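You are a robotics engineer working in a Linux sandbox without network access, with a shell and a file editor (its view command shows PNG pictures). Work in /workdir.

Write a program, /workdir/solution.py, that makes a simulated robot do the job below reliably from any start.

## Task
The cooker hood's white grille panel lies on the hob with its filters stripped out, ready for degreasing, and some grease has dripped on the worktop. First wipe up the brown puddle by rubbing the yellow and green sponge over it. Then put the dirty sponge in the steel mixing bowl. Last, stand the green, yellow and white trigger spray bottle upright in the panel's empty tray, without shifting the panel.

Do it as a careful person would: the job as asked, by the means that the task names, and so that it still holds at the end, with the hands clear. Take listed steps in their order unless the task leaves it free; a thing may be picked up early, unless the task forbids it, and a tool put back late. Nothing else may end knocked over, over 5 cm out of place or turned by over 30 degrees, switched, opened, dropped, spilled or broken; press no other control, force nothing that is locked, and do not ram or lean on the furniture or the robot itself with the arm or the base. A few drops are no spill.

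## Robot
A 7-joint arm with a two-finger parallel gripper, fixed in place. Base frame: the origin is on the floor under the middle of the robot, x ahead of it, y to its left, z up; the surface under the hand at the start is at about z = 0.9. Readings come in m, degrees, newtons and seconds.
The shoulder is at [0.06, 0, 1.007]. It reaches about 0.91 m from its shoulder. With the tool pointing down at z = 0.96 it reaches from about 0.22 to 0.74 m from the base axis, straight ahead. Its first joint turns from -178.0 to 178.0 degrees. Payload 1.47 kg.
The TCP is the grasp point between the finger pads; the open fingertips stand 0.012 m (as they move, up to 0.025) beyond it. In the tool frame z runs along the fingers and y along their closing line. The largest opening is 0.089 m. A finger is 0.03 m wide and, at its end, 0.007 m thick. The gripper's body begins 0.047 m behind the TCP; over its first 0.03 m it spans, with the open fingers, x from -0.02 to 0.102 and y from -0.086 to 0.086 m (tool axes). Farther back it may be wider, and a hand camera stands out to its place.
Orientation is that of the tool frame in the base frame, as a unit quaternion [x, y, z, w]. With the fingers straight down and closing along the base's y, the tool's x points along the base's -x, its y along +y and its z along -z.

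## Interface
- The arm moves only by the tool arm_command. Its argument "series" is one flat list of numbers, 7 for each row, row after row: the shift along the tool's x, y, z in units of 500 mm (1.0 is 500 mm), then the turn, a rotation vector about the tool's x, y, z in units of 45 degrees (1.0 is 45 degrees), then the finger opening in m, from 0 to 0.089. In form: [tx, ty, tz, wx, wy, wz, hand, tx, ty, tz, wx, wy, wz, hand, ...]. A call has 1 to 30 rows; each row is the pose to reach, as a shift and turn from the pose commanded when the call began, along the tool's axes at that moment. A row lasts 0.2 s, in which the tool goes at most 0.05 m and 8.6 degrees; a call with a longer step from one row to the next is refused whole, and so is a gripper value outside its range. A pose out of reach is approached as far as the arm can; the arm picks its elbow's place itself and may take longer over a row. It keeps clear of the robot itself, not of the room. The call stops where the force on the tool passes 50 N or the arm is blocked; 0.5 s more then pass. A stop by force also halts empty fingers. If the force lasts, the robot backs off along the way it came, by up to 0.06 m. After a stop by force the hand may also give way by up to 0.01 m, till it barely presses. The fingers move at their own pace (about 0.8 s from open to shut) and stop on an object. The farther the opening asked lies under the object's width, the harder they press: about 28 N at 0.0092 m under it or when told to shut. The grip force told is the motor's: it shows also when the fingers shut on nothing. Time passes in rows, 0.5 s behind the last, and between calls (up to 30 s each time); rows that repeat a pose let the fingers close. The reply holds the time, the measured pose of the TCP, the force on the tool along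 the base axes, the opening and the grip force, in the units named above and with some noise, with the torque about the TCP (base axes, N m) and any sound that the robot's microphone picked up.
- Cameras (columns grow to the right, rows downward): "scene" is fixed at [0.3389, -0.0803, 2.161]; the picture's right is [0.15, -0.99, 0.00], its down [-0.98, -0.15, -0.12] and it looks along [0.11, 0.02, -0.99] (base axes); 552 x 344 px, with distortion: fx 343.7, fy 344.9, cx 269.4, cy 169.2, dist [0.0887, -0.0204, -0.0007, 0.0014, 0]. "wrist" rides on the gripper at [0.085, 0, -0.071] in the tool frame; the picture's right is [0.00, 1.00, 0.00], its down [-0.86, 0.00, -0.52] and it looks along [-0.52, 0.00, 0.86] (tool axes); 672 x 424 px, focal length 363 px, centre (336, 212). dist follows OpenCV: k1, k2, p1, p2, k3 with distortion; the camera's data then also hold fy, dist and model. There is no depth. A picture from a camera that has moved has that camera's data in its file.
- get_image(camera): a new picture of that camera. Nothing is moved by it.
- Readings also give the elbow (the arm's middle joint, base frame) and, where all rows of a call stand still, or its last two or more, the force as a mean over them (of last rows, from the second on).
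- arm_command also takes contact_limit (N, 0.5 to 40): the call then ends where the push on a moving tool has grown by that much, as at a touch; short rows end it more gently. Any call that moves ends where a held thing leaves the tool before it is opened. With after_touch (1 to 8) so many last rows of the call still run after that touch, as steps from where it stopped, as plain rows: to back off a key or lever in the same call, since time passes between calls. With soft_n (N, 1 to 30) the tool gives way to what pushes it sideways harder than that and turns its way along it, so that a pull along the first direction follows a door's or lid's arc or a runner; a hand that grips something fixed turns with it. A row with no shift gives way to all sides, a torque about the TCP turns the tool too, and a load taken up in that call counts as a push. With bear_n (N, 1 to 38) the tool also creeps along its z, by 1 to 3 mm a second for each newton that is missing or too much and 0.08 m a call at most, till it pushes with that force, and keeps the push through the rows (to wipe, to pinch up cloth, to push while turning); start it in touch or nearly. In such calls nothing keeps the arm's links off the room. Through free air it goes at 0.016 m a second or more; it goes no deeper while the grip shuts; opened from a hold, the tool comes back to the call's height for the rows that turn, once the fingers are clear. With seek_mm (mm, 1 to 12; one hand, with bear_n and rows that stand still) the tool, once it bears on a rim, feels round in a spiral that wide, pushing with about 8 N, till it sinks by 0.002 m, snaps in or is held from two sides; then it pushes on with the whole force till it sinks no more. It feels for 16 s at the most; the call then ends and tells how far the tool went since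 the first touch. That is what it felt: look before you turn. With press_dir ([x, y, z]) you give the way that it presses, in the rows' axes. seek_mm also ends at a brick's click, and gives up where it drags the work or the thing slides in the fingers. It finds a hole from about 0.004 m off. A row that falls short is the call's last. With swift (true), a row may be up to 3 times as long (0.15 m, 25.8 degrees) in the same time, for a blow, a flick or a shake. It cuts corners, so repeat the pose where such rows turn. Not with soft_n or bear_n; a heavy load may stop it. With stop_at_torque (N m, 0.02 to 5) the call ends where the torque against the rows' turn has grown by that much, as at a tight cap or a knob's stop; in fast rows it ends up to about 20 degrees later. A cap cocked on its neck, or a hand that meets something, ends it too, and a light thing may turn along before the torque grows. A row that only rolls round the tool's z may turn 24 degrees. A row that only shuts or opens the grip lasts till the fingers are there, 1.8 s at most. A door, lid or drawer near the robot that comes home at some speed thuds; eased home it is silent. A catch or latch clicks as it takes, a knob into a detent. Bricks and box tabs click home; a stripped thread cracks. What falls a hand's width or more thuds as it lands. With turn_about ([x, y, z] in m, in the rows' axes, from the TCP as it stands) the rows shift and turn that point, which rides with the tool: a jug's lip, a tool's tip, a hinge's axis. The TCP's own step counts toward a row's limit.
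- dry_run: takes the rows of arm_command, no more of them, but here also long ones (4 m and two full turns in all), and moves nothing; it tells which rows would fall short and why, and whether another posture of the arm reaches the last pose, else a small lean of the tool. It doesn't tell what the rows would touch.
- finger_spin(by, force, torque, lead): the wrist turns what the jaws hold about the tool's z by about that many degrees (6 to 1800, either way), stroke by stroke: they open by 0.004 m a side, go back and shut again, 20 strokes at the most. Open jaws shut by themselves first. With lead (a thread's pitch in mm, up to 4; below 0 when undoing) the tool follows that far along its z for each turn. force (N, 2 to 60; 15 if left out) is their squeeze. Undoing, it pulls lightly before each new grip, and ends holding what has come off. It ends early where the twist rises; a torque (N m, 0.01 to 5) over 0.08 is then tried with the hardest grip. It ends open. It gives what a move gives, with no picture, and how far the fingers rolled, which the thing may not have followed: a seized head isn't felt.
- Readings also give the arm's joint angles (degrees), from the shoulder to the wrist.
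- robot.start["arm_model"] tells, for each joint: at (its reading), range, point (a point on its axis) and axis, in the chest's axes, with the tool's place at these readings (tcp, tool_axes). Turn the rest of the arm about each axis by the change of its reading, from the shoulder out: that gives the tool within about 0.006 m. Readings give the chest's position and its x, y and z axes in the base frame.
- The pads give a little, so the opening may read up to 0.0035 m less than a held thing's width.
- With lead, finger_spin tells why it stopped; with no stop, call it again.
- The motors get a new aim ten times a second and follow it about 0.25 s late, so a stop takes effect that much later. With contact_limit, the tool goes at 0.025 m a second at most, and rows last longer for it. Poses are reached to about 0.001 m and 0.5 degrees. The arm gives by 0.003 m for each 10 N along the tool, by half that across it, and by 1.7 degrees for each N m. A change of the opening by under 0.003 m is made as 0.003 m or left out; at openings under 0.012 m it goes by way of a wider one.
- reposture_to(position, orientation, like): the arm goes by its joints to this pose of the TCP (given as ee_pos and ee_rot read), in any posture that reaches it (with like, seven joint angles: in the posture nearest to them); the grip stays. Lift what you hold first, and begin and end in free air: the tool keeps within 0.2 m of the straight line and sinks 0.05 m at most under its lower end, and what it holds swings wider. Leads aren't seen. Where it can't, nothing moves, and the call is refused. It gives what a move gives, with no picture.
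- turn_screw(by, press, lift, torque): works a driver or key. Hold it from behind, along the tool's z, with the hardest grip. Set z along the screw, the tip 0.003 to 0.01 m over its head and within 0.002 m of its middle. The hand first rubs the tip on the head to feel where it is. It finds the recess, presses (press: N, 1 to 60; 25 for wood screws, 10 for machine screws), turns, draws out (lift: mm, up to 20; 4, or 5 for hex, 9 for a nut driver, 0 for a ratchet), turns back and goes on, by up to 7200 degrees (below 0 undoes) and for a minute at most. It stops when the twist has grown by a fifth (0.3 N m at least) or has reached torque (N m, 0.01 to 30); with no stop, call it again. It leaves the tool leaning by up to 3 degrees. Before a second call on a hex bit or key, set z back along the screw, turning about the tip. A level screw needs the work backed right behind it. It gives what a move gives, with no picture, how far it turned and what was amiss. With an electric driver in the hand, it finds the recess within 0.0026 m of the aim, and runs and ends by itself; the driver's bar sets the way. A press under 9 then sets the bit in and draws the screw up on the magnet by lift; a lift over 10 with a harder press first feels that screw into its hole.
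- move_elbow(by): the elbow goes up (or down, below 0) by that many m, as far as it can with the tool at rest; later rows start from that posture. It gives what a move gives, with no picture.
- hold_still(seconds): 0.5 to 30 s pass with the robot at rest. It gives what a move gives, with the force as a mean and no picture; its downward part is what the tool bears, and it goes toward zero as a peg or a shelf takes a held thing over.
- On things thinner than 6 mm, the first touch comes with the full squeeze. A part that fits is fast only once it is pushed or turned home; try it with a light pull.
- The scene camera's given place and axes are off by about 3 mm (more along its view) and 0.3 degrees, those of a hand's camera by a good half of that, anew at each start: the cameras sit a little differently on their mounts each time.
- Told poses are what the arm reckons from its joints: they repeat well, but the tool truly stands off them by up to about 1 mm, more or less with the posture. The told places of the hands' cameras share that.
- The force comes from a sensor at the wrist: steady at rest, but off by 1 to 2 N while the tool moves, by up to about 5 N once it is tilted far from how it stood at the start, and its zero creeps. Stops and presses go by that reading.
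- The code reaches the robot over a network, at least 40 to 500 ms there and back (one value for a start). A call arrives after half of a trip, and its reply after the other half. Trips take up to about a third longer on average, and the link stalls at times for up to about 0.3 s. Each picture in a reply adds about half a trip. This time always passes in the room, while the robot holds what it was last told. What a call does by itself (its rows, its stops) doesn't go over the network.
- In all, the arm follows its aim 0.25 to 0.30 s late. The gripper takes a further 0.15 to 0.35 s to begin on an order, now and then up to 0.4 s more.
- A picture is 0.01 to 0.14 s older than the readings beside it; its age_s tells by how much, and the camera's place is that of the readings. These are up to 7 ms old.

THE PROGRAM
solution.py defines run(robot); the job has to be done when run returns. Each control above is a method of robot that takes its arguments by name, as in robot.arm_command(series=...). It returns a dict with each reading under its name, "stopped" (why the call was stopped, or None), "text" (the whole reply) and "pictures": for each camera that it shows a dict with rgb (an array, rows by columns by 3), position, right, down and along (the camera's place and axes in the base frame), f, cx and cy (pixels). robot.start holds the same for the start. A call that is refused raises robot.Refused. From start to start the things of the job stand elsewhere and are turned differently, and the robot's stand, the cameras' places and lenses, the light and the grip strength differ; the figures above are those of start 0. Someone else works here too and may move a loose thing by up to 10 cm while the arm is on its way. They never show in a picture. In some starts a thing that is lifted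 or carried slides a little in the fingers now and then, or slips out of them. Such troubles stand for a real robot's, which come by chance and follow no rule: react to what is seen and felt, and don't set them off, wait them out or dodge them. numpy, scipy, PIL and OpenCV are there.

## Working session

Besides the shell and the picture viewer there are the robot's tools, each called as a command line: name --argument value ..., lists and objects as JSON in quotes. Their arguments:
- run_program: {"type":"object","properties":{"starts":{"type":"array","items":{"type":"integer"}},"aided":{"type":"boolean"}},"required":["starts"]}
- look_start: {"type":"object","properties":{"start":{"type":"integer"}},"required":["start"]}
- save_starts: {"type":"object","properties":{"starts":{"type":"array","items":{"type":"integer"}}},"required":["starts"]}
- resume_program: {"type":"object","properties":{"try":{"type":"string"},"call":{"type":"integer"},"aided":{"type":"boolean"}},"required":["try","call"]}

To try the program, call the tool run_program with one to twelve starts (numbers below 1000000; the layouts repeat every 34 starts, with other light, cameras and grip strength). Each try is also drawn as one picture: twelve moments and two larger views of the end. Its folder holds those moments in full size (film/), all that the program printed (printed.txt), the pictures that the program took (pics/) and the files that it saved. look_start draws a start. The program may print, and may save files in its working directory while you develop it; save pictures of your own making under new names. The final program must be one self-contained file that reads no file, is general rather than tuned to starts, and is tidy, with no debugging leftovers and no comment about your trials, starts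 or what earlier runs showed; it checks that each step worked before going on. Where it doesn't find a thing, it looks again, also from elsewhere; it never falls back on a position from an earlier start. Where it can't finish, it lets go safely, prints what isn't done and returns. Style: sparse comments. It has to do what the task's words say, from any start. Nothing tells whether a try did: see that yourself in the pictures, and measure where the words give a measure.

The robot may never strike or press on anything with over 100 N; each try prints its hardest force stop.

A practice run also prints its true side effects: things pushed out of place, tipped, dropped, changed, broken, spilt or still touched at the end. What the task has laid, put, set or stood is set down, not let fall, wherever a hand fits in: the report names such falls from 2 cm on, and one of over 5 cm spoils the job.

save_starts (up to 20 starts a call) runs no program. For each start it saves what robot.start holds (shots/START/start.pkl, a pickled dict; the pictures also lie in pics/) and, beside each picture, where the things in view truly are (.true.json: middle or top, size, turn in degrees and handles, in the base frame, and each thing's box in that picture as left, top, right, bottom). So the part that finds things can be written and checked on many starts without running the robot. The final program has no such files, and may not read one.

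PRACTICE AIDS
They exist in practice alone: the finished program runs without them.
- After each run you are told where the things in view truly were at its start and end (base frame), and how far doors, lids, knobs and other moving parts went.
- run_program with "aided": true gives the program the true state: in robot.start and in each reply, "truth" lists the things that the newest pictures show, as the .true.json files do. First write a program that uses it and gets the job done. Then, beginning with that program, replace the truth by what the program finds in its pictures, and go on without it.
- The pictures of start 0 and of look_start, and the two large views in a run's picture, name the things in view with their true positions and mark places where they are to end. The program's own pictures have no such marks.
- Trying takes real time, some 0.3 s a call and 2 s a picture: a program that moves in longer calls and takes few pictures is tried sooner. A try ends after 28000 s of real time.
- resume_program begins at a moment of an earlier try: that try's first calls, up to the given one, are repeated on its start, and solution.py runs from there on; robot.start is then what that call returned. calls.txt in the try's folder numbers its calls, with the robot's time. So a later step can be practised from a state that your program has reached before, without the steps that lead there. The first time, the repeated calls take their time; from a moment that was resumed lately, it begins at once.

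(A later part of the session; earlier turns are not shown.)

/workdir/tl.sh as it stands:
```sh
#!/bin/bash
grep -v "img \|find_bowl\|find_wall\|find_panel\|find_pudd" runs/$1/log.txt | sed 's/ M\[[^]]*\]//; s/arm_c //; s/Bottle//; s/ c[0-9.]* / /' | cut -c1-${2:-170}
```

```bash
cd /workdir && sed -n 1,330p src/e_job.py
```

```text
# ---------------------------------------------------------------- the job

@dataclass(frozen=True)
class Hold:
    """A grasp of the bottle's body, in the bottle's axes. Unrolled, the camera is toward the head."""
    height: float
    azimuth: float
    dip: float
    roll: float
    opening: float

    def pose(self, bottle):
        place = self.height * UP - STAND_OFF * heading(self.azimuth)
        rotation = tool_axes(self.azimuth, self.dip) @ turn(UP, self.roll)
        return bottle.foot + bottle.axes @ place, bottle.axes @ rotation

    def approach(self, bottle):
        distances = (0.2, 0.07, 0) if bottle.upright else (0.075, 0)
        return [backed(self.pose(bottle), distance) for distance in distances]

    def load(self):
        """The bottle as balls in the tool frame."""
        position, rotation = self.pose(Bottle(np.zeros(3), UP))
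        return np.array([(*(height * UP - position) @ rotation, radius) for height, radius in
                         ((0.03, 0.031), (0.07, 0.03), (0.11, 0.03), (0.15, 0.03), (0.21, 0.045))])


class Job:
    def __init__(self, robot):
        self.robot, self.arm = robot, Arm(robot)
        self.casts = {camera: colour_cast(picture) for camera, picture in robot.start["pictures"].items()}
        self.room = self.puddle = self.sponge = None
        self.wiped = False
        self.bowl_place = None  # where the bowl stood before it was pushed aside
        self.tare = None        # the upward force read with the empty hand at the bottle

    # ---- looking

    def picture(self, camera):
        return self.robot.get_image(camera=camera)["pictures"][camera]

    def look(self, camera):
        return View(self.picture(camera), self.casts[camera])

    def bearing(self, point):
        offset = point - self.arm.kinematics.shoulder
        return np.arctan2(offset[1], offset[0])

    def twist(self, pose):
        """How far a downward hand is turned from having its camera outward."""
        return angle_between(pointing_down(self.bearing(pose[0])), pose[1])

    def survey(self):
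        """Finds the panel, the door, the bowl and the puddle, swinging the raised hand about if need be."""
        pictures = dict(self.robot.start["pictures"])
        for swings, bearing in enumerate((0.6, -0.5, 0.0, 0.2, None)):
            views = [View(pictures[camera], self.casts[camera]) for camera in ("scene", "wrist")]
            panel = self.room.panel if self.room else find_panel(views[0]) or (swings > 2 and find_panel(views[1]))
            if panel:
                if not self.room:
                    self.room = Room(panel, panel)
                    self.casts = {camera: colour_cast(pictures[camera], panel) for camera in pictures}
                    views = [View(pictures[camera], self.casts[camera]) for camera in ("scene", "wrist")]
                for view in views:
                    self.note_bowl(view)
                self.room.wall = self.room.wall or find_wall(views[0], panel)
                self.room.bottle = self.room.bottle or find_bottle(views[0], self.room.floor_at)
                seen = [find_puddle(view, panel, self.room.bowl) for view in views] + [self.puddle]
                self.puddle = max((p for p in seen if p is not None), key=len, default=None)
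                if self.room.bowl is not None and self.puddle is not None:
                    return
            if bearing is not None:
                self.swing_round(bearing)
                pictures = {camera: self.picture(camera) for camera in pictures}
        raise Trouble("the panel, the bowl or the puddle was not found")

    def swing_round(self, bearing):
        pose = at_height(0.42 * heading(bearing), 1.25), tool_axes(bearing, 0.9)
        kinematics, joints = self.arm.kinematics, self.arm.joints
        q = kinematics.postures(pose, joints)
        self.arm.reposture(pose, q[np.argmax(kinematics.ease(q) - 0.2 * np.abs(q - joints).max(1))])

    def note_bowl(self, view):
        bowl = find_bowl(view, self.room.panel)
        if bowl is not None:
            self.room.bowl = bowl

    def look_closely(self, find, point, distance, views=2, dips=(1.0, 0.7, 0.45)):
        """Points the hand's camera at a place, from several sides, until the thing shows."""
        arm = self.arm
        for aside in (0, 0.5, -0.5):
            for dip, extra in product(dips, (0, 0.08)):
                rotation = tool_axes(self.bearing(point) + aside, dip)
                pose = point - rotation @ (unit((-0.38, 0, 0.92)) * (distance + extra) + CAMERA), rotation
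                if arm.hand_gap([pose], self.room)[0] > 0.03 and arm.merit([pose], self.room) > 0.3:
                    arm.go_to([pose], self.room)
                    found, views = find(self.look("wrist"), self.room.floor_at), views - 1
                    if found or not views:
                        return found
                    break
        return None

    def search(self, find, hint):
        """Looks for a thing from overhead, then all over the worktop with the hand higher than the bottle."""
        places = [self.room.panel.world((x, y, TOP)) for x, y in
                  ((-0.33, 0.3), (-0.33, -0.05), (-0.1, -0.46), (-0.33, -0.42), (-0.05, 0), (-0.3, 0.55), (0, 0.38))]
        if hint is not None:
            places = [hint] + sorted((place for place in places if flat_distance(place, hint) > 0.08),
                                     key=lambda place: flat_distance(place, hint))
        for place in places:
            found = find(self.look("scene"), self.room.floor_at) or self.look_closely(find, place, 0.48, 1, (0.7, 1.0))
            if found:
                return found
        return None

    # ---- the sponge

    def holds_sponge(self):
        if self.sponge and self.arm.state["gripper_force"] < 2.5:
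            self.let_go(OPEN)
        return bool(self.sponge)

    def let_go(self, opening):
        self.arm.grip(opening)
        self.sponge, self.arm.load = None, np.zeros((0, 4))

    def sponge_grasp(self, sponge):
        """A grasp from straight above with room for the hand: its route and the opening."""
        arm, options = self.arm, []
        rise = 0.13 if self.room.in_bowl(sponge.centre) else 0.075
        for spare, flip in product((0.026, 0.014), (0, np.pi)):
            opening = sponge.size[1] + spare
            grasp = sponge.centre + UP * (sponge.size[2] / 2 + 0.001), pointing_down(sponge.yaw + flip)
            route = [shifted(grasp, rise * UP), grasp]
            gap = arm.hand_gap(route, self.room, opening, ignore=("floor", "inside")).min()
            merit = arm.merit(route, self.room) if gap > 0.008 else 0
            if merit > 0.25:
                turning = 0.2 * self.twist(grasp) + 0.05 * angle_between(arm.pose[1], grasp[1])
                options.append((merit + min(gap, 0.02) * 20 + spare * 10 - turning, route, opening))
        return max(options, key=lambda option: option[0])[1:] if options else None

    def open_worktop(self, point, margin):
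        """Whether the worktop is bare for this far round a point."""
        gap = self.room.gap(np.array([[*at_height(point, TOP + 0.005), 0]]), ignore=("floor",))
        return (self.room.panel.local(point)[0] > margin - 0.49 and gap > margin
                and flat_distance(point, self.room.bowl) > BOWL_R + margin)

    def drag_sponge(self, sponge):
        """Slides a sponge that is too far off or hemmed in to an open place, with closed fingertips."""
        arm, room = self.arm, self.room
        top, puddle = sponge.centre + UP * sponge.size[2] / 2, self.puddle.mean(0)
        places = [room.panel.world((x, y, top[2])) for x in np.arange(-0.4, -0.25, 0.02)
                  for y in np.arange(-0.5, 0.5, 0.02)]
        places = [p for p in places if self.open_worktop(p, 0.085) and flat_distance(p, top) > 0.03
                  and 0.3 < flat_distance(p, arm.kinematics.shoulder) < 0.61]
        places.sort(key=lambda p: flat_distance(p, top) + 0.5 * max(0, 0.11 - flat_distance(p, puddle)))
        for place in places[:40:4]:
            slide = [(p + (0, 0, 0.012 - sponge.size[2] / 2), turn(UP, sponge.yaw)) for p in (top, place)]
            gaps = room.gap(placed(box_balls(sponge.size), along(slide, 0.01)), ignore=("floor",))
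            if gaps.min() < min(gaps[0], 0.005) - 0.003:
                continue
            for dip, aside in product((1.4, 1.15, 0.9, 0.7, 0.5), (0, 0.6, -0.6, 1.3, -1.3, 2.2, -2.2)):
                rotation = tool_axes(self.bearing(top) + aside, dip)
                edge = rotation @ (-0.008, 0, finger_tip(0.004))
                route = [(p - edge, rotation) for p in (top + 0.04 * UP, top - 0.006 * UP, place - 0.006 * UP)]
                if arm.hand_gap(route, room, 0.004).min() > 0.01 and arm.merit(route, room) > 0.2:
                    arm.grip(0.004)
                    if arm.go_to(route, room):
                        arm.follow(shifted(route[1], -0.008 * UP), step=0.01, contact_limit=4)
                    z = arm.pose[0][2]
                    if arm.state["stopped"] and abs(z - route[1][0][2]) < 0.016:
                        arm.follow(raised(route[2], z), step=0.012, bear_n=5, press_dir=(-rotation[2]).tolist())
                    arm.follow(shifted(arm.pose, 0.06 * UP))
                    return place
        raise Trouble("the sponge lies where the hand cannot take it")

    def take_sponge(self, sponge, route, opening):
        arm, (hover, grasp) = self.arm, route
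        arm.opening, near = opening, shifted(grasp, 0.03 * UP)
        if arm.go_to(route, self.room) and arm.follow(near) and arm.follow(grasp, contact_limit=4):
            arm.grip(0.66 * sponge.size[1])
            arm.follow(near)
            if arm.state["gripper_force"] > 4:
                self.sponge = sponge
                arm.load = box_balls(sponge.size) + (0, 0, 0.003 + sponge.size[2] / 2, 0)
                return not self.room.in_bowl(sponge.centre) or arm.follow(hover)
            arm.follow(grasp, contact_limit=3)
            arm.grip(opening)
        arm.follow(raised(arm.pose, hover[0][2]))
        return False

    def pick_sponge(self):
        arm, sponge, hint = self.arm, None, None
        for _ in range(10):
            self.note_bowl(self.look("scene"))
            sponge = sponge or self.search(find_sponge, hint)
            if not sponge:
                raise Trouble("the sponge was not found")
            hint, seen, grasp = sponge.centre, None, self.sponge_grasp(sponge)
            if grasp:
                arm.opening = grasp[1]
                arm.go_to(grasp[0], self.room)
                seen = find_sponge(self.look("wrist"), self.room.floor_at)
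            seen = seen or self.look_closely(find_sponge, hint, 0.25)
            if not seen or flat_distance(seen.centre, hint) > 0.025:
                sponge = seen
                continue
            sponge, grasp = None, self.sponge_grasp(seen)
            if not grasp:
                hint = self.drag_sponge(seen)
            elif self.take_sponge(seen, *grasp) and self.holds_sponge():
                return
        raise Trouble("the sponge could not be picked up")

    # ---- wiping

    def grease_left(self):
        """Looks past the held sponge at the puddle's place and gives the points that are still brown."""
        arm, middle, poses = self.arm, self.puddle.mean(0), []
        for azimuth, side in product(np.radians(np.arange(0, 360, 15)), (-1, 1)):
            rotation = pointing_down(azimuth)
            pose = at_height(middle + rotation @ (0.01, 0.16 * side, 0), TOP + 0.19), rotation
            if self.twist(pose) < 1.9:
                cost = angle_between(arm.pose[1], rotation) + 2 * flat_distance(arm.pose[0], pose[0])
                poses.append((cost + 0.3 * self.twist(pose) + 3 * (not self.open_worktop(pose[0], 0.06)), pose))
        tried = []
        for _, pose in sorted(poses, key=lambda option: option[0]):
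            if len(tried) == 4 or any(flat_distance(pose[0], other) < 0.1 for other in tried):
                continue
            if arm.hand_gap([pose], self.room)[0] > 0.02 and arm.merit([pose], self.room) > 0.5:
                tried.append(pose[0])
                arm.go_to([pose], self.room)
                if not self.holds_sponge():
                    return None
                self.note_bowl(self.look("scene"))
                grease = find_grease(self.look("wrist"), self.puddle, self.room)
                if grease is not None:
                    return grease
        return self.puddle

    def rub_plan(self, grease):
        """Lanes over the grease, to and fro, at the turn of the hand that covers most of it."""
        arm, (length, width, height), plans = self.arm, self.sponge.size, []
        balls = np.vstack([hand_balls(arm.opening), arm.load])
        for azimuth in self.room.panel.yaw + np.radians(np.arange(0, 360, 15)):
            axes, rotation = turn(UP, azimuth), pointing_down(azimuth)
            local = grease @ axes
            low, high = local.min(0), local.max(0)
            inset = min(0.12 * width, (high[1] - low[1]) / 2)
            count = int(np.ceil((high[1] - low[1] - 2 * inset) / (0.36 * width))) + 1
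            xs = np.arange(low[0] - 0.025, high[0] + 0.03, 0.005)
            route, covered, travel = [], np.zeros(len(grease), bool), 0
            for y in np.linspace(low[1] + inset, high[1] - inset, count):
                poses = [(axes @ (x, y, TOP + height + 0.003), rotation) for x in xs]
                free = np.flatnonzero(self.room.gap(placed(balls, poses), ignore=("floor",)) > 0.014)
                if len(free) > 3 and np.ptp(free) < len(free):
                    route += [poses[free[-1]], poses[free[0]], poses[free[-1]]]
                    travel += len(free) / len(xs) / count
                    covered |= ((np.abs(local[:, 1] - y) < 0.35 * width) & (local[:, 0] > xs[free[0]] - 0.35 * length)
                                & (local[:, 0] < xs[free[-1]] + 0.35 * length))
            if route and arm.hand_gap(route, self.room, ignore=("floor",)).min() > 0.01:
                turning = 0.05 * angle_between(arm.pose[1], rotation) + 0.5 * max(0, self.twist(route[0]) - 1.6)
                plans.append((5 * covered.mean() + travel - turning, route))
        for _, route in sorted(plans, key=lambda plan: -plan[0]):
            if arm.merit([shifted(route[0], 0.03 * UP)] + route, self.room) > 0.3:
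                return route
        raise Trouble("the puddle cannot be reached")

    def push_bowl(self, goal):
        """Slides the bowl to a place with the end of the held sponge; tells whether it got there."""
        arm, room = self.arm, self.room
        for _ in range(4):
            way = goal - room.bowl
            if np.linalg.norm(way) < 0.012 or not self.holds_sponge():
                break
            back = -unit(way)
            touch = at_height(room.bowl + back * (0.109 + self.sponge.size[0] / 2), TOP + 0.08)
            rotation = pointing_down(np.arctan2(back[1], back[0]))
            start, end = (touch + 0.036 * back, rotation), (touch + way, rotation)
            route = [shifted(start, 0.09 * UP), start, end]
            if (arm.hand_gap(route, room, ignore=("bowl", "inside")).min() < 0.01
                    or room.bottle and flat_distance(goal, room.bottle.foot) < BOWL_R + 0.045):
                break
            if arm.go_to(route, room) and arm.follow(start, contact_limit=3):
                arm.follow(end, contact_limit=8)
            arm.follow(shifted(arm.pose, 0.025 * back), shifted(arm.pose, 0.025 * back + 0.09 * UP), step=0.02)
            self.note_bowl(self.look("scene"))
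        return flat_distance(goal, room.bowl) < 0.025

    def uncover(self, grease):
        """Where the bowl overhangs the grease, it is pushed along the worktop."""
        bowl, sideways = self.room.bowl, self.room.panel.axes[:, 1]
        away = sideways * np.sign((bowl - grease.mean(0)) @ sideways)
        places = bowl + np.arange(0, 0.15, 0.005)[:, None] * away
        gaps = np.linalg.norm(grease[:, None, :2] - places[:, :2], axis=2).min(0) - BOWL_R
        if gaps[0] < 0.016:
            self.bowl_place = bowl if self.bowl_place is None else self.bowl_place
            self.push_bowl(places[np.argmax(gaps > 0.04)])

    def rub(self, grease):
        """Tells whether the sponge went over all its lanes."""
        arm = self.arm
        self.uncover(grease)
        if not self.holds_sponge():
            return False
        route = self.rub_plan(grease)
        if not arm.go_to([shifted(route[0], 0.03 * UP)] + route, self.room) or not self.holds_sponge():
            return False
        arm.follow(shifted(route[0], -0.01 * UP), step=0.01, contact_limit=3)
        going = arm.pose[0][2] < route[0][0][2] + 0.028
        for first in range(1, len(route), 3):
            strokes = [raised(pose, arm.pose[0][2]) for pose in route[first:first + 3]]
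            going = going and self.holds_sponge() and arm.follow(*strokes, step=0.016, bear_n=5)
        arm.follow(shifted(arm.pose, 0.04 * UP))
        return going

    def wipe(self):
        rubs = 0
        for _ in range(10):
            if not self.holds_sponge():
                self.pick_sponge()
            grease = self.grease_left()
            if grease is None:
                continue
            if not len(grease) and self.wiped:
                return
            if rubs == 4:
                break
            if len(grease) and grease is not self.puddle:
                self.puddle = np.vstack([self.puddle, grease]) if self.wiped else grease
```

```bash
cd /workdir && sed -n 330,660p src/e_job.py; cat src/z_debug.py
```

```text
                self.puddle = np.vstack([self.puddle, grease]) if self.wiped else grease
            rubs += self.rub(grease if len(grease) else self.puddle)
            self.wiped = self.wiped or rubs > 0
        raise Trouble("some grease is left")

    # ---- the bowl

    def bowl_route(self):
        arm, bowl, height, routes = self.arm, self.room.bowl, self.sponge.size[2], []
        for azimuth in self.bearing(bowl) + np.radians(np.arange(-100, 101, 20)):
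            low = at_height(bowl - 0.018 * heading(azimuth), BOWL_FLOOR + height), pointing_down(azimuth)
            routes.append([raised(low, BOWL_RIM + height + 0.03), low])
        routes.sort(key=lambda route: angle_between(arm.pose[1], route[0][1]) + 0.9 * self.twist(route[0]))
        for route in routes:
            if (arm.hand_gap(route, self.room, ignore=("bowl", "inside", "floor")).min() > 0.02
                    and arm.merit(route, self.room) > 0.3):
                return route
        raise Trouble("the bowl is out of reach")

    def sponge_is_in_bowl(self):
        for camera in ("wrist", "scene"):
            view = self.look(camera)
            self.note_bowl(view)
            grid = plane(self.room.bowl, BOWL_FLOOR + 0.03, 0.09, 0.003)
            inside = np.linalg.norm(grid[..., :2] - self.room.bowl[:2], axis=2) < 0.09
            if view.sample(view.scourer | view.foam, grid)[inside].sum() * 0.003 ** 2 > 0.0012:
                return True
        return False

    def put_sponge_in_bowl(self):
        arm = self.arm
        for _ in range(6):
            if not self.holds_sponge():
                self.pick_sponge()
            self.note_bowl(self.look("scene"))
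            if self.bowl_place is not None:
                place, self.bowl_place = self.bowl_place, None
                if not self.push_bowl(place):
                    print("Not done: pushing the bowl back to its place.")
                continue
            aimed, (above, low) = self.room.bowl, self.bowl_route()
            if not arm.go_to([above, low], self.room) or not self.holds_sponge():
                continue
            self.note_bowl(self.look("scene"))
            if flat_distance(aimed, self.room.bowl) > 0.012:
                continue
            arm.follow(shifted(low, -0.008 * UP), contact_limit=2.5)
            if self.holds_sponge() and arm.pose[0][2] > low[0][2] + 0.035:
                arm.follow(above)
                self.grease_left()
                continue
            self.let_go(0.075)
            arm.follow(raised(above, BOWL_RIM + 0.15))
            if self.sponge_is_in_bowl():
                return
        raise Trouble("the sponge is not in the bowl")

    # ---- the bottle

    def holds_for(self, bottle):
        """The grasps that leave room for the hand, with their scores, best first.
        A standing bottle is taken low down with the camera underneath, away from the trigger."""
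        room, options = replace(self.room, bottle=bottle), []
        if bottle.upright:
            ahead, best_height, best_dip = self.bearing(bottle.foot), 0.06, 0.5
            kinds = [(height, aside, dip, roll) for aside in range(-60, 61, 10) for dip in (14, 23, 32, 40)
                     for roll, heights in ((180, (0.07, 0.085, 0.1, 0.12, 0.14)), (0, (0.143,))) for height in heights]
        else:
            ahead, best_height, best_dip = 0, 0.09, 0.2
            kinds = [(height, aside, dip, roll) for height in (0.07, 0.095, 0.125) for aside in range(-30, 31, 10)
                     for roll, dips in ((0, range(-36, 13, 8)), (180, range(8, 41, 8))) for dip in dips]
            kinds += product((0.03, 0.055), range(-30, 31, 10), (-36, -46, -56, -64), (0,))
        for (height, *angles), opening in product(kinds, (OPEN, 0.077)):
            aside, dip, roll = np.radians(angles)
            hold = Hold(height, ahead + aside, dip, roll, opening)
            route = hold.approach(bottle)
            gap = self.arm.hand_gap(route, room, opening, ignore=("bottle", "head", "floor")).min()
            if gap > 0.004:
                found = room.distances(placed(hand_balls(opening), route[-1:])[0, :, :3])
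                own = min((found[name] - hand_balls(opening)[:, 3]).min() for name in ("bottle", "head", "floor"))
                if not bottle.upright:
                    own = min(own, self.arm.hand_gap(route[-1:], room, 2 * BOTTLE_R, ignore=("bottle",))[0])
                gap = min(gap, 3 * own + 0.002)
            if gap > 0.004:
                cost = (15 * (OPEN - opening) + 0.2 * abs(aside) + 0.6 * abs(dip - best_dip)
                        + (14 if bottle.upright else 5) * abs(height - best_height) + 0.5 * (bottle.upright and not roll))
                options.append((min(gap, 0.02) / 0.02 - cost, hold))
        return sorted(options, key=lambda option: -option[0])

    def tray_routes(self, bottle, hold):
        """Ways to lower the upright bottle into the tray and to back off from it."""
        centre = self.room.tray.centre
        skew = hold.azimuth - self.bearing(bottle.foot) if bottle.upright else 0.2
        for short, aside in product((0, 0.04, 0.08), (skew / 2, skew, -0.35, 0.35)):
            spot = centre - short * heading(self.bearing(centre))
            azimuth = self.bearing(spot) + aside
            stood = replace(hold, azimuth=azimuth).pose(Bottle(spot, UP))
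            route = [shifted(stood, 0.035 * UP), stood, shifted(stood, 0.06 * UP - 0.12 * heading(azimuth))]
            if self.arm.hand_gap(route, self.room, OPEN, ignore=("bottle", "head")).min() > 0.012:
                yield route

    def dragging_routes(self, bottle, hold):
        """Ways to draw a bottle that lies far off nearer, just clear of what it lies on."""
        if abs(bottle.axis[2]) > 0.1 or flat_distance(bottle.middle, self.arm.kinematics.shoulder) < 0.74:
            return
        grasp = hold.pose(bottle)
        ignore = ("bottle", "head", "floor", "fittings" if bottle.foot[2] > TRAY else "")
        for distance, aside in product((0.18, 0.12, 0.06), (0, 0.35, -0.35, 0.7, -0.7, 1.0, -1.0)):
            laid = shifted(grasp, -distance * heading(self.bearing(bottle.middle) + aside))
            route = [shifted(laid, 0.005 * UP), laid, backed(laid, 0.08)]
            body = self.room.gap(placed(hold.load(), along([grasp, laid], 0.015)), ignore)
            hand = self.arm.hand_gap([grasp, *route], self.room, OPEN, ignore)
            if body.min() > min(body[0], 0.025) - 0.002 and hand.min() > min(hand[0], 0.012) - 0.001:
                yield route

    def laying_routes(self, bottle, hold):
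        """Ways to lay a fallen bottle down nearer to the robot, for a better grasp."""
        panel = self.room.panel
        for side, y in product((1, -1), (0.15, 0.25, 0.05, 0.35)):
            axis, middle = panel.axes @ (0, side, 0), panel.world((-0.33, y, TOP + BOTTLE_R))
            if not bottle.upright and all(self.open_worktop(middle + k * axis, 0.06) for k in (-0.1, 0, 0.14)):
                laid = hold.pose(Bottle(middle - 0.1 * axis, axis))
                route = [shifted(laid, 0.05 * UP), laid, backed(laid, 0.1)]
                if self.arm.hand_gap(route, self.room, OPEN, ignore=("bottle", "head", "floor")).min() > 0.015:
                    yield route

    def lift_route(self, bottle, hold, goal):
        """A standing bottle stays low as far as the hob; a lying one is dragged, or comes up to be turned."""
        grasp = hold.pose(bottle)
        if not bottle.upright and goal[0][2] < grasp[0][2] + 0.01 and angle_between(grasp[1], goal[1]) < 0.25:
            return [raised(grasp, goal[0][2]), goal]
        if not bottle.upright:
            near = self.arm.kinematics.shoulder + 0.52 * heading(self.bearing(grasp[0]))
            return [shifted(grasp, 0.02 * UP), shifted(backed(grasp, 0.075), 0.02 * UP),
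                    (at_height(near, 1.13), grasp[1])]
        way = along([raised(grasp, grasp[0][2] + 0.025), raised(goal, grasp[0][2] + 0.025)], 0.01)
        body = self.room.gap(placed(hold.load(), way), ignore=("floor", "door", "bottle", "head"))
        hand = self.room.gap(placed(hand_balls(2 * BOTTLE_R), way), ignore=("floor", "bottle", "head"))
        near = np.flatnonzero((body < 0.035) | (hand < min(0.03, hand[0] - 0.002)))
        edge = way[max(near[0] - 1, 0) if len(near) else 0]
        return [way[0], edge, raised(edge, goal[0][2])]

    def bottle_plan(self, bottle):
        """The best grasp from which the arm also gets to the tray, or else nearer: it and its route there."""
        arm, room, best = self.arm, replace(self.room, bottle=None), None
        holds, bounds = self.holds_for(bottle), {}
        for routes in (self.tray_routes, self.dragging_routes, self.laying_routes):
            for score, hold in holds:
                if best and score + 0.6 < best[0]:
                    break
                approach = hold.approach(bottle)
                bound = bounds[hold] = bounds[hold] if hold in bounds else min(0.7, arm.merit(approach, room))
                for onward in routes(bottle, hold) if bound > 0 else ():
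                    if best and score + bound < best[0] + 0.1:
                        break
                    lift = self.lift_route(bottle, hold, onward[0])
                    if bottle.upright and arm.hand_gap(lift + onward[:1], room, 2 * BOTTLE_R).min() < 0.008:
                        continue
                    route = approach + lift
                    merit = min(bound, *(arm.merit(leg, room) for leg in
                                         ([route + onward] if bottle.upright else [onward, route])))
                    if merit > 0 and (not best or score + merit > best[0]):
                        best = score + merit, hold, onward
                    if merit > 0.4:
                        break
            if best:
                return best[1:]
        raise Trouble("the bottle is where the hand cannot take it")

    def note_bottle(self, view, floor_at):
        room, bottle = self.room, find_bottle(view, floor_at)
        wall = find_wall(view, room.panel) if view.axes[2, 2] < -0.6 else None
        if wall and abs(wall - (room.wall or wall)) < 0.025:
            room.wall = wall
        room.bottle = bottle or room.bottle
        return bottle

    def see_bottle(self):
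        return self.note_bottle(self.look("wrist"), self.room.floor_at)

    def close_in(self, bottle, hold):
        """Comes up to the bottle in stages, aiming anew at each. Gives it as last seen, or backs off."""
        arm, way_back, stages = self.arm, [], len(hold.approach(bottle)) - 1
        for stage in range(stages):
            way_back.insert(0, arm.pose)
            seen = self.see_bottle() or (stage > 0 and bottle)
            if not seen or seen.axis @ bottle.axis < 0.98 or np.linalg.norm(seen.middle - bottle.middle) > 0.02:
                break
            bottle, route = seen, hold.approach(seen)[stage:]
            if arm.hand_gap(route, self.room, ignore=("bottle", "head", "floor")).min() < 0.001:
                break
            if not arm.follow(*route[:2], **({"contact_limit": 3} if len(route) == 2 else {})):
                break
        else:
            return bottle
        arm.follow(*way_back)
        return None

    def bears_bottle(self):
        return self.tare is not None and self.tare - self.arm.state["contact_force"][2] > 2.2

    def slide(self, hold):
        """How far the upright bottle has slid down in the fingers."""
        view, (position, rotation) = self.look("wrist"), self.arm.pose
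        foot = position + STAND_OFF * unit(at_height(rotation[:, 2], 0)) - hold.height * UP
        shapes = Silhouettes(view, [morph(view.greenish, cv2.MORPH_CLOSE, 8), view.yellow], np.ones_like(view.teal), 0)
        return max(np.arange(0, 0.1, 0.003), key=lambda slide: band_overlap(shapes, foot - slide * UP, UP))

    def move_upright(self, hold, goal, **options):
        """Carries the bottle level at the goal's height, making up for its sliding in the fingers."""
        arm = self.arm
        for _ in range(3):
            z = goal[0][2] + self.slide(hold)
            if arm.follow(raised(arm.pose, z), step=0.018) and arm.follow(raised(goal, z), step=0.018, **options):
                return True
            if arm.state["gripper_force"] < 5 and not self.bears_bottle():
                break
        return False

    def carry_bottle(self, bottle, hold, onward):
        """Lifts the bottle and sets it down at the route's goal; tells whether it got there in the hand."""
        arm, (above, goal, _) = self.arm, onward
        self.tare = arm.state["contact_force"][2]
        arm.grip(2 * BOTTLE_R - 0.009)
        if arm.state["gripper_force"] < 5 or arm.state["gripper_width"] > 0.064:
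            return False
        arm.load, lift = hold.load(), self.lift_route(bottle, hold, above)
        self.room.bottle = None
        if bottle.upright:
            way = along([lift[-1], above], 0.01)
            gaps = self.room.gap(placed(arm.load, way), ignore=("floor", "fittings"))
            inside = way[min(np.argmin(gaps) + 4, len(way) - 1)]
            arrived = (self.move_upright(hold, lift[1]) and self.move_upright(hold, inside, contact_limit=3)
                       and self.move_upright(hold, above))
        else:
            try:
                arrived = arm.follow(*lift, step=0.02) and (lift[-1] is above or arm.go_to(onward, self.room))
            except Trouble:
                arm.follow(*lift[::-1], step=0.02)
                raise
        return arrived and self.set_bottle_down(goal)

    def set_bottle_down(self, goal):
        """Lowers the bottle until part of its weight is taken; tells whether it is still gripped then."""
        arm, hanging = self.arm, self.arm.state["contact_force"][2]
        for _ in range(3):
            arm.follow(shifted(goal, -0.015 * UP), step=0.01, contact_limit=3)
            if not arm.state["stopped"] or arm.state["contact_force"][2] > hanging + 0.8:
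                break
        gripped = arm.state["gripper_force"] > 5
        if arm.pose[0][2] > goal[0][2] + 0.015 and abs(goal[1][2, 2]) < 0.7:
            # Bring the fingers back down beside the body, from under the trigger.
            arm.grip(2 * BOTTLE_R + 0.005)
            arm.follow(goal, step=0.01, contact_limit=7)
        return gripped

    def stand_bottle_in_tray(self):
        arm, room, set_down = self.arm, self.room, False
        hint = room.bottle.middle if room.bottle else room.panel.world((-0.1, -0.46, TOP))
        tray = find_panel(self.look("scene"))
        if tray and 0.015 < flat_distance(tray.centre, room.panel.centre) < 0.12:
            room.tray = tray
        for attempt in range(10):
            self.note_bowl(self.look("scene"))
            bottle = (attempt > 0 and self.see_bottle()) or self.search(find_bottle, hint)
            if not bottle:
                raise Trouble("the bottle was not found")
            room.bottle, (x, y, z) = bottle, room.tray.local(bottle.foot)
            if set_down and bottle.upright and z > TOP + 0.03 and abs(x) < 0.14 and abs(y) < 0.22:
                return
            if not bottle.upright or room.wall is None:
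                bottle = self.look_closely(self.note_bottle, bottle.middle, 0.3) or bottle
            hint, (hold, onward) = bottle.middle, self.bottle_plan(bottle)
            arm.opening = hold.opening
            route = hold.approach(bottle) + self.lift_route(bottle, hold, onward[0])
            bottle = arm.go_to(route + onward if bottle.upright else route, room) and self.close_in(bottle, hold)
            if bottle:
                set_down = self.carry_bottle(bottle, hold, onward)
                self.release(onward[-1] if set_down else None)
                hint = arm.pose[0] + 0.11 * arm.pose[1][:, 2] - 0.05 * UP
        raise Trouble("the bottle does not stand in the tray")

    # ---- giving way

    def release(self, back=None):
        """Sets down whatever is still held or hangs on the fingers, opens the hand and backs it off."""
        arm = self.arm
        for _ in range(3):
            if not back and (self.bears_bottle() or len(arm.load) and arm.state["gripper_force"] > 2.5):
                arm.follow(raised(arm.pose, TOP + 0.025), contact_limit=3)
            self.let_go(OPEN)
            if self.bears_bottle():
                arm.follow(shifted(arm.pose, -0.015 * UP), step=0.005, contact_limit=7)
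            z, away = arm.pose[0][2], backed(arm.pose, 0.11)
            arm.follow(raised(backed(arm.pose, 0.035), z), back or raised(away, max(away[0][2], z) + 0.01), step=0.02)
            if not self.bears_bottle():
                break
            back = None
        self.tare = None

    def withdraw(self, keep_sponge):
        """Frees the hand and takes it out of the way."""
        with suppress(Trouble, self.robot.Refused):
            if len(self.arm.load) and not (keep_sponge and self.sponge):
                self.release()
            self.arm.go_home(self.room)


def run(robot):
    job = Job(robot)
    try:
        job.survey()
    except (Trouble, robot.Refused) as trouble:
        print(f"Nothing is done: {trouble}.")
        return
    for name, step in (("wiping up the puddle", job.wipe),
                       ("putting the sponge in the bowl", job.put_sponge_in_bowl),
                       ("standing the bottle in the tray", job.stand_bottle_in_tray)):
        for last_try in (False, True):
            try:
                step()
                break
            except (Trouble, robot.Refused) as trouble:
                job.withdraw(keep_sponge=step == job.wipe or not last_try)
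                if last_try:
                    print(f"Not done: {name}; {trouble}.")


import time as _time, traceback as _tb
_run = run
class _Spy:
    def __init__(s, r):
        s.r = r; s.start = r.start; s.Refused = r.Refused; s.t = _time.process_time(); s.n = 0
    def __getattr__(s, name):
        f = getattr(s.r, name)
        def g(**kw):
            dt = _time.process_time() - s.t; s.n += 1
            who = '>'.join(x.name for x in _tb.extract_stack()[:-1] if x.name not in ('run', '_run', '<module>', 'follow', 'look'))[-70:]
            try: l = f(**kw)
            except s.Refused as e:
                s.log.append(f'{s.n} REFUSED {name} {e} ' + str({k: np.round(v, 3).tolist() for k, v in kw.items() if k != 'series'})); raise
            o = {k: v for k, v in kw.items() if k not in ('series', 'position', 'orientation', 'like', 'press_dir')}
            if 'like' in kw and np.abs(np.array(kw['like']) - l['joint angles']).max() > 15: o['OTHER POSTURE'] = np.round(kw['like']).tolist()
            if 'ee_pos' in l:
                x = {k: v for k, v in l.items() if k not in s.start and k not in ('truth', 'pictures', 'mean force') and 'allow' not in k and 'stopped' not in k}
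                s.log.append(f"{s.n} t{l['time_s']} c{dt:.1f} {name[:5]} {who.split('>')[-1]} n{len(kw.get('series', [])) // 7} {o or ''} p{np.round(l['ee_pos'], 3).tolist()} F{l['contact_force']} M{l['moment']} w{l['gripper_width']} g{l['gripper_force']} q{np.round(l['joint angles']).astype(int).tolist()} {(l['stopped'] or '')[:110]} {x or ''}".replace(', ', ','))
            else: s.log.append(f"{s.n} c{dt:.1f} img {kw.get('camera')} {who.split('>')[-1]}")
            s.t = _time.process_time()
            return l
        return g
def _wrap(name):
    f = globals()[name]
    def g(*a, **k):
        r = f(*a, **k)
        with np.printoptions(precision=3, suppress=True):
            _Spy.log.append(f'      {name} -> ' + (f'{len(r)} pts' if isinstance(r, np.ndarray) and r.ndim == 2 else str(r).replace('array', '').replace('np.float64', '').replace('np.float32', '')))
        return r
    globals()[name] = g
for _n in [k for k in list(globals()) if k.startswith('find_')]: _wrap(_n)
def _ti(s, m):
    Exception.__init__(s, m); _Spy.log.append('TROUBLE ' + m + ' ' + '>'.join(x.name for x in _tb.extract_stack()[-5:-1]))
Trouble.__init__ = _ti
def run(robot):
    _Spy.log = []
    try: _run(_Spy(robot))
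    except Exception:
        _Spy.log.append(_tb.format_exc()); print('EXC', _tb.format_exc()[-200:])
    open('log.txt', 'w').write('\n'.join(_Spy.log) + '\n')
```

```bash
cd /workdir && for d in runs/032_start*; do echo $d $(grep find_grease $d/log.txt | sed 's/.*-> //' | tr '\n' ',') $(tail -3 $d/log.txt | grep -o ' t[0-9.]* ' | tail -1) $(grep -c TROUBLE $d/log.txt); done; ls runs/032_start1017; ./tl.sh 032_start1017 170 | head -50
```

```text
runs/032_start1012 1703 pts,0 pts, 0
runs/032_start1013 1685 pts,0 pts, 0
runs/032_start1014 1691 pts,0 pts, 0
runs/032_start1015 1560 pts,0 pts, 0
runs/032_start1016 1678 pts,0 pts, 0
runs/032_start1017 1704 pts,0 pts, 0
runs/032_start1018 1599 pts,0 pts, 0
runs/032_start1019 1683 pts,0 pts, 0
runs/032_start1020 1700 pts,0 pts, 0
runs/032_start1021 1693 pts,0 pts, 0
runs/032_start1022 1674 pts,0 pts, 0
runs/032_start1023 1651 pts,0 pts, 0
calls.txt
film
film.png
log.txt
pics
printed.txt
solution.py
      find_bottle -> (foot=([ 0.456, -0.763,  0.9  ]), axis=([0., 0., 1.]), fit=(0.8438932854438619))
      find_sponge -> Sponge(centre=([0.781, 0.236, 0.915]), yaw=(1.9075850605671134), size=([0.09 , 0.06 , 0.031]), fit=(0.9335338685065457))
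3 t7.2 go_to n28  p[0.708,0.212,1.056] F[1.1,-0.8,-0.7] w0.0887 g0.0 q[2,18,18,93,-10,37,6]  
      find_sponge -> Sponge(centre=([0.783, 0.238, 0.915]), yaw=(1.9109199907922803), size=([0.09 , 0.06 , 0.031]), fit=(0.9016518600151546))
5 t9.7 grip n1  p[0.708,0.212,1.056] F[1.1,-0.8,-0.7] w0.0047 g0.0 q[2,18,18,93,-9,37,6]  
6 t11.3 go_to n4  p[0.78,0.238,0.997] F[0.6,-0.5,-0.4] w0.0047 g0.0 q[9,43,16,60,-13,54,6]  
7 t14.2 drag_sponge n6 {'contact_limit': 4} p[0.78,0.237,0.953] F[0.6,-0.4,2.3] w0.0 g22.3 q[9,44,15,65,-14,48,7] stopped in row 6: the force on the tool changed by as mu
8 t18.2 drag_sponge n17 {'bear_n': 5} p[0.66,0.08,0.949] F[1.8,1.1,4.9] w0.0 g21.7 q[-13,13,21,114,1,30,-13]  
9 t19.2 drag_sponge n3  p[0.658,0.079,1.004] F[0.5,-0.7,-0.8] w0.004 g0.6 q[-14,9,21,109,3,39,-14] stopped in row 3: the held thing left the tool; the commanded pose is n
      find_sponge -> None
12 t22.4 go_to n11  p[0.44,0.05,1.246] F[1.4,-1.6,-1.5] w0.004 g0.0 q[-12,-50,11,133,20,48,-15]  
      find_sponge -> Sponge(centre=([0.661, 0.084, 0.915]), yaw=(1.847507344463439), size=([0.09 , 0.06 , 0.031]), fit=(0.9292455723061004))
14 t26.4 go_to n15  p[0.663,0.085,1.007] F[-0.5,0.0,0.2] w0.0859 g0.1 q[-26,36,52,72,-28,84,97]  
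      find_sponge -> Sponge(centre=([0.661, 0.08 , 0.915]), yaw=(1.8480202267249235), size=([0.09 , 0.06 , 0.031]), fit=(0.8939755442553692))
16 t27.7 go_to n2  p[0.661,0.08,1.007] F[-0.1,0.0,-0.2] w0.0859 g0.1 q[-27,36,52,74,-28,83,97]  
17 t28.9 take_sponge n3  p[0.66,0.079,0.962] F[-0.3,-0.4,0.0] w0.0859 g0.1 q[-28,36,50,80,-28,76,98]  
18 t30.8 take_sponge n1 {'contact_limit': 4} p[0.661,0.08,0.932] F[-0.6,0.0,0.1] w0.0859 g0.1 q[-29,38,51,83,-30,73,99]  
19 t32.9 grip n1  p[0.662,0.08,0.935] F[-0.7,0.0,3.9] w0.0418 g9.0 q[-28,38,51,83,-30,73,99]  
20 t33.9 take_sponge n2  p[0.661,0.079,0.959] F[0.0,-0.2,0.0] w0.0412 g7.6 q[-28,37,51,80,-28,76,98]  
21 t36.0 go_to n7  p[0.674,0.048,1.089] F[-0.3,0.2,0.1] w0.0412 g7.6 q[-20,42,55,48,-34,102,48]  
      find_grease -> 1704 pts
24 t39.3 go_to n7  p[0.652,-0.109,0.964] F[-0.3,-0.1,0.1] w0.0412 g7.9 q[-54,44,66,80,-40,81,-3]  
25 t41.4 rub n4 {'contact_limit': 3} p[0.652,-0.109,0.939] F[-0.2,-0.1,1.3] w0.0415 g8.2 q[-54,45,65,83,-40,78,-2] stopped in row 4: the force on the tool changed by as m
26 t45.2 rub n16 {'bear_n': 5} p[0.656,-0.09,0.934] F[-0.8,-1.8,3.7] w0.0415 g8.8 q[-51,43,61,84,-38,76,-2]  
27 t49.5 rub n18 {'bear_n': 5} p[0.652,-0.068,0.934] F[0.3,-2.1,4.2] w0.0418 g9.1 q[-49,40,59,86,-35,74,-1]  
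28 t54.1 rub n20 {'bear_n': 5} p[0.648,-0.05,0.933] F[0.2,-2.5,4.2] w0.0418 g9.5 q[-47,37,56,88,-32,72,0]  
29 t58.7 rub n20 {'bear_n': 5} p[0.641,-0.03,0.933] F[0.2,-2.0,4.6] w0.0418 g8.8 q[-45,34,55,91,-29,70,0]  
30 t63.0 rub n18 {'bear_n': 5} p[0.641,-0.03,0.932] F[-2.1,-0.8,4.9] w0.0418 g9.0 q[-44,34,53,91,-28,70,0]  
31 t64.0 rub n2  p[0.642,-0.028,0.971] F[0.0,-0.1,-0.3] w0.0415 g8.4 q[-43,32,54,86,-26,75,-2]  
32 t65.8 go_to n5  p[0.636,0.066,1.089] F[-0.1,-0.2,-0.1] w0.0415 g8.2 q[-25,30,48,66,-22,94,33]  
      find_grease -> 0 pts
36 t69.4 go_to n12  p[0.369,-0.232,1.086] F[0.1,-0.3,-0.4] w0.0415 g8.2 q[-67,-20,24,115,8,83,-28]  
38 t76.4 put_sponge_in_bowl n4 {'contact_limit': 2.5} p[0.372,-0.232,0.943] F[0.9,-0.3,1.0] w0.0415 g8.5 q[-66,-16,27,136,8,59,-27] stopped in row 4: the force on the too
39 t77.8 grip n1  p[0.371,-0.232,0.942] F[0.1,0.0,-0.3] w0.0744 g0.1 q[-66,-16,27,136,8,59,-28]  
40 t79.8 put_sponge_in_bowl n7  p[0.37,-0.232,1.175] F[-0.2,-0.3,0.0] w0.0744 g0.0 q[-66,-15,23,97,6,97,-27]  
      find_bottle -> (foot=([ 0.456, -0.763,  0.9  ]), axis=([0., 0., 1.]), fit=(0.839389806730358))
45 t87.3 go_to n20  p[0.372,-0.602,1.076] F[1.3,-0.9,-0.1] w0.0883 g0.0 q[-83,12,17,113,-35,-3,-150]  
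      find_bottle -> (foot=([ 0.458, -0.759,  0.9  ]), axis=([0., 0., 1.]), fit=(0.9634295288366462))
47 t89.4 close_in n6  p[0.424,-0.697,1.007] F[1.3,-1.0,-0.4] w0.0883 g0.1 q[-71,37,6,87,-41,-2,-144]  
      find_bottle -> (foot=([ 0.459, -0.758,  0.9  ]), axis=([0., 0., 1.]), fit=(0.9357006214213663))
49 t93.3 close_in n3 {'contact_limit': 3} p[0.454,-0.748,0.971] F[1.7,-0.9,-0.8] w0.0883 g0.0 q[-72,53,12,66,-39,4,-150]  
50 t94.9 grip n1  p[0.454,-0.748,0.971] F[1.7,-1.0,-0.5] w0.0573 g23.3 q[-72,53,11,66,-39,4,-150]  
52 t96.3 move_upright n3  p[0.455,-0.748,0.995] F[1.4,-0.8,-4.9] w0.0573 g22.9 q[-73,52,14,66,-38,7,-153]  
53 t98.1 move_upright n6  p[0.504,-0.686,0.995] F[2.3,-0.8,-4.8] w0.0573 g23.6 q[-63,44,4,76,-42,2,-140]  
55 t99.9 move_upright n5  p[0.503,-0.686,1.052] F[1.4,-0.7,-5.1] w0.0573 g23.1 q[-68,40,12,74,-39,10,-147]  
56 t106.5 move_upright n9 {'contact_limit': 3} p[0.596,-0.57,1.052] F[1.3,-1.3,-5.2] w0.0573 g23.2 q[-49,32,0,84,-50,9,-127]  
58 t107.7 move_upright n2  p[0.596,-0.57,1.051] F[1.3,-1.3,-5.3] w0.0573 g23.2 q[-49,32,0,84,-50,9,-127]  
59 t111.1 move_upright n14  p[0.737,-0.393,1.053] F[1.0,-0.7,-5.5] w0.0573 g23.1 q[-25,33,-6,81,-55,19,-112]  
60 t113.6 set_bottle_down n6 {'contact_limit': 3} p[0.736,-0.394,1.018] F[1.6,-1.2,-3.0] w0.0573 g23.0 q[-22,35,-10,82,-60,15,-105] stopped in row 6: the force on the too
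61 t115.0 grip n1  p[0.737,-0.393,1.019] F[1.5,-1.0,-0.9] w0.0887 g0.1 q[-22,35,-10,82,-60,15,-105]  
```

```bash
cd /workdir && cat ed.py; awk 'length>116 {print FILENAME":"FNR": "length}' src/[a-e]*.py; python3 -m pyflakes core.py 2>&1 | head; python3 - <<'E'
import ast,re
s=open('core.py').read(); t=ast.parse(s)
names=[n.name for n in ast.walk(t) if isinstance(n,(ast.FunctionDef,ast.ClassDef))]
names+=[x.id for n in t.body if isinstance(n,ast.Assign) for tt in n.targets for x in ast.walk(tt) if isinstance(x,ast.Name)]
names+=re.findall(r'self\.(\w+) =',s)
for n in sorted(set(names)):
    c=len(re.findall(r'\b'+n+r'\b',s))
    if c<2: print('unused',n)
E
grep -n '#' core.py | grep -v -- '----'
```

```text
def sub(path, old, new):
    s=open(path).read(); assert s.count(old)==1,(path,old,s.count(old)); open(path,'w').write(s.replace(old,new))
def cut(path, a, b, new):
    s=open(path).read(); i=s.index(a); j=s.index(b,i) if b else len(s); open(path,'w').write(s[:i]+new+s[j:])
J='src/e_job.py';M='src/d_move.py';C='src/c_model.py';S='src/b_see.py';H='src/a_head.py'
src/b_see.py:51: 119
src/b_see.py:426: 117
src/c_model.py:184: 117
src/c_model.py:191: 117
src/e_job.py:106: 117
src/e_job.py:111: 119
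src/e_job.py:259: 118
src/e_job.py:396: 119
src/e_job.py:415: 122
src/e_job.py:535: 119
src/e_job.py:624: 118
python3.13: No module named pyflakes
unused post_distance
12:TOP = 0.9                                   # height of the worktop
13:TRAY = TOP + 0.047                          # height of the tray's floor
15:GRILLE, ROW_PITCH = (0.16, 0.246), 0.041    # half depth and half width of the slotted area
19:CAMERA = np.array([0.085, 0, -0.071])       # in the tool frame
21:STAND_OFF = 0.011                           # from the TCP to the axis of the held bottle
22:GREEN_BAND, YELLOW_BAND = (0.007, 0.109), (0.109, 0.153)    # above the bottle's foot
159:    yaw: float              # of the direction from its front to its back
359:    yaw: float              # of its longer level side
360:    size: np.ndarray        # length, width and height as it lies
373:    # In the bowl the steel mirrors the yellow, so the green is also tried alone.
505:    tray: Panel             # the panel as last seen
510:    FITTINGS = (((-0.212, -0.317, 0), (0.3, 0.262, TOP + 0.011)),        # hob
511:                ((-0.175, -0.285, 0), (0.3, 0.25, TRAY - 0.005)),        # knobs and pan supports
512:                ((0.187, -0.28, 0), (0.4, 0.28, TOP + 0.16)),            # the panel's flap
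513:                ((0.2, -2, 0), (2, 2, 3)),                               # back wall with its racks
514:                ((-0.15, -0.32, 1.58), (1, 0.32, 3)),                    # hood
515:                ((-0.05, -2, 1.42), (1, -0.3, 3)),                       # wall cupboards
717:        self.load = np.zeros((0, 4))        # the held thing, as balls in the tool frame
870:        self.bowl_place = None  # where the bowl stood before it was pushed aside
871:        self.tare = None        # the upward force read with the empty hand at the bottle
1417:            # Bring the fingers back down beside the body, from under the trigger.
```

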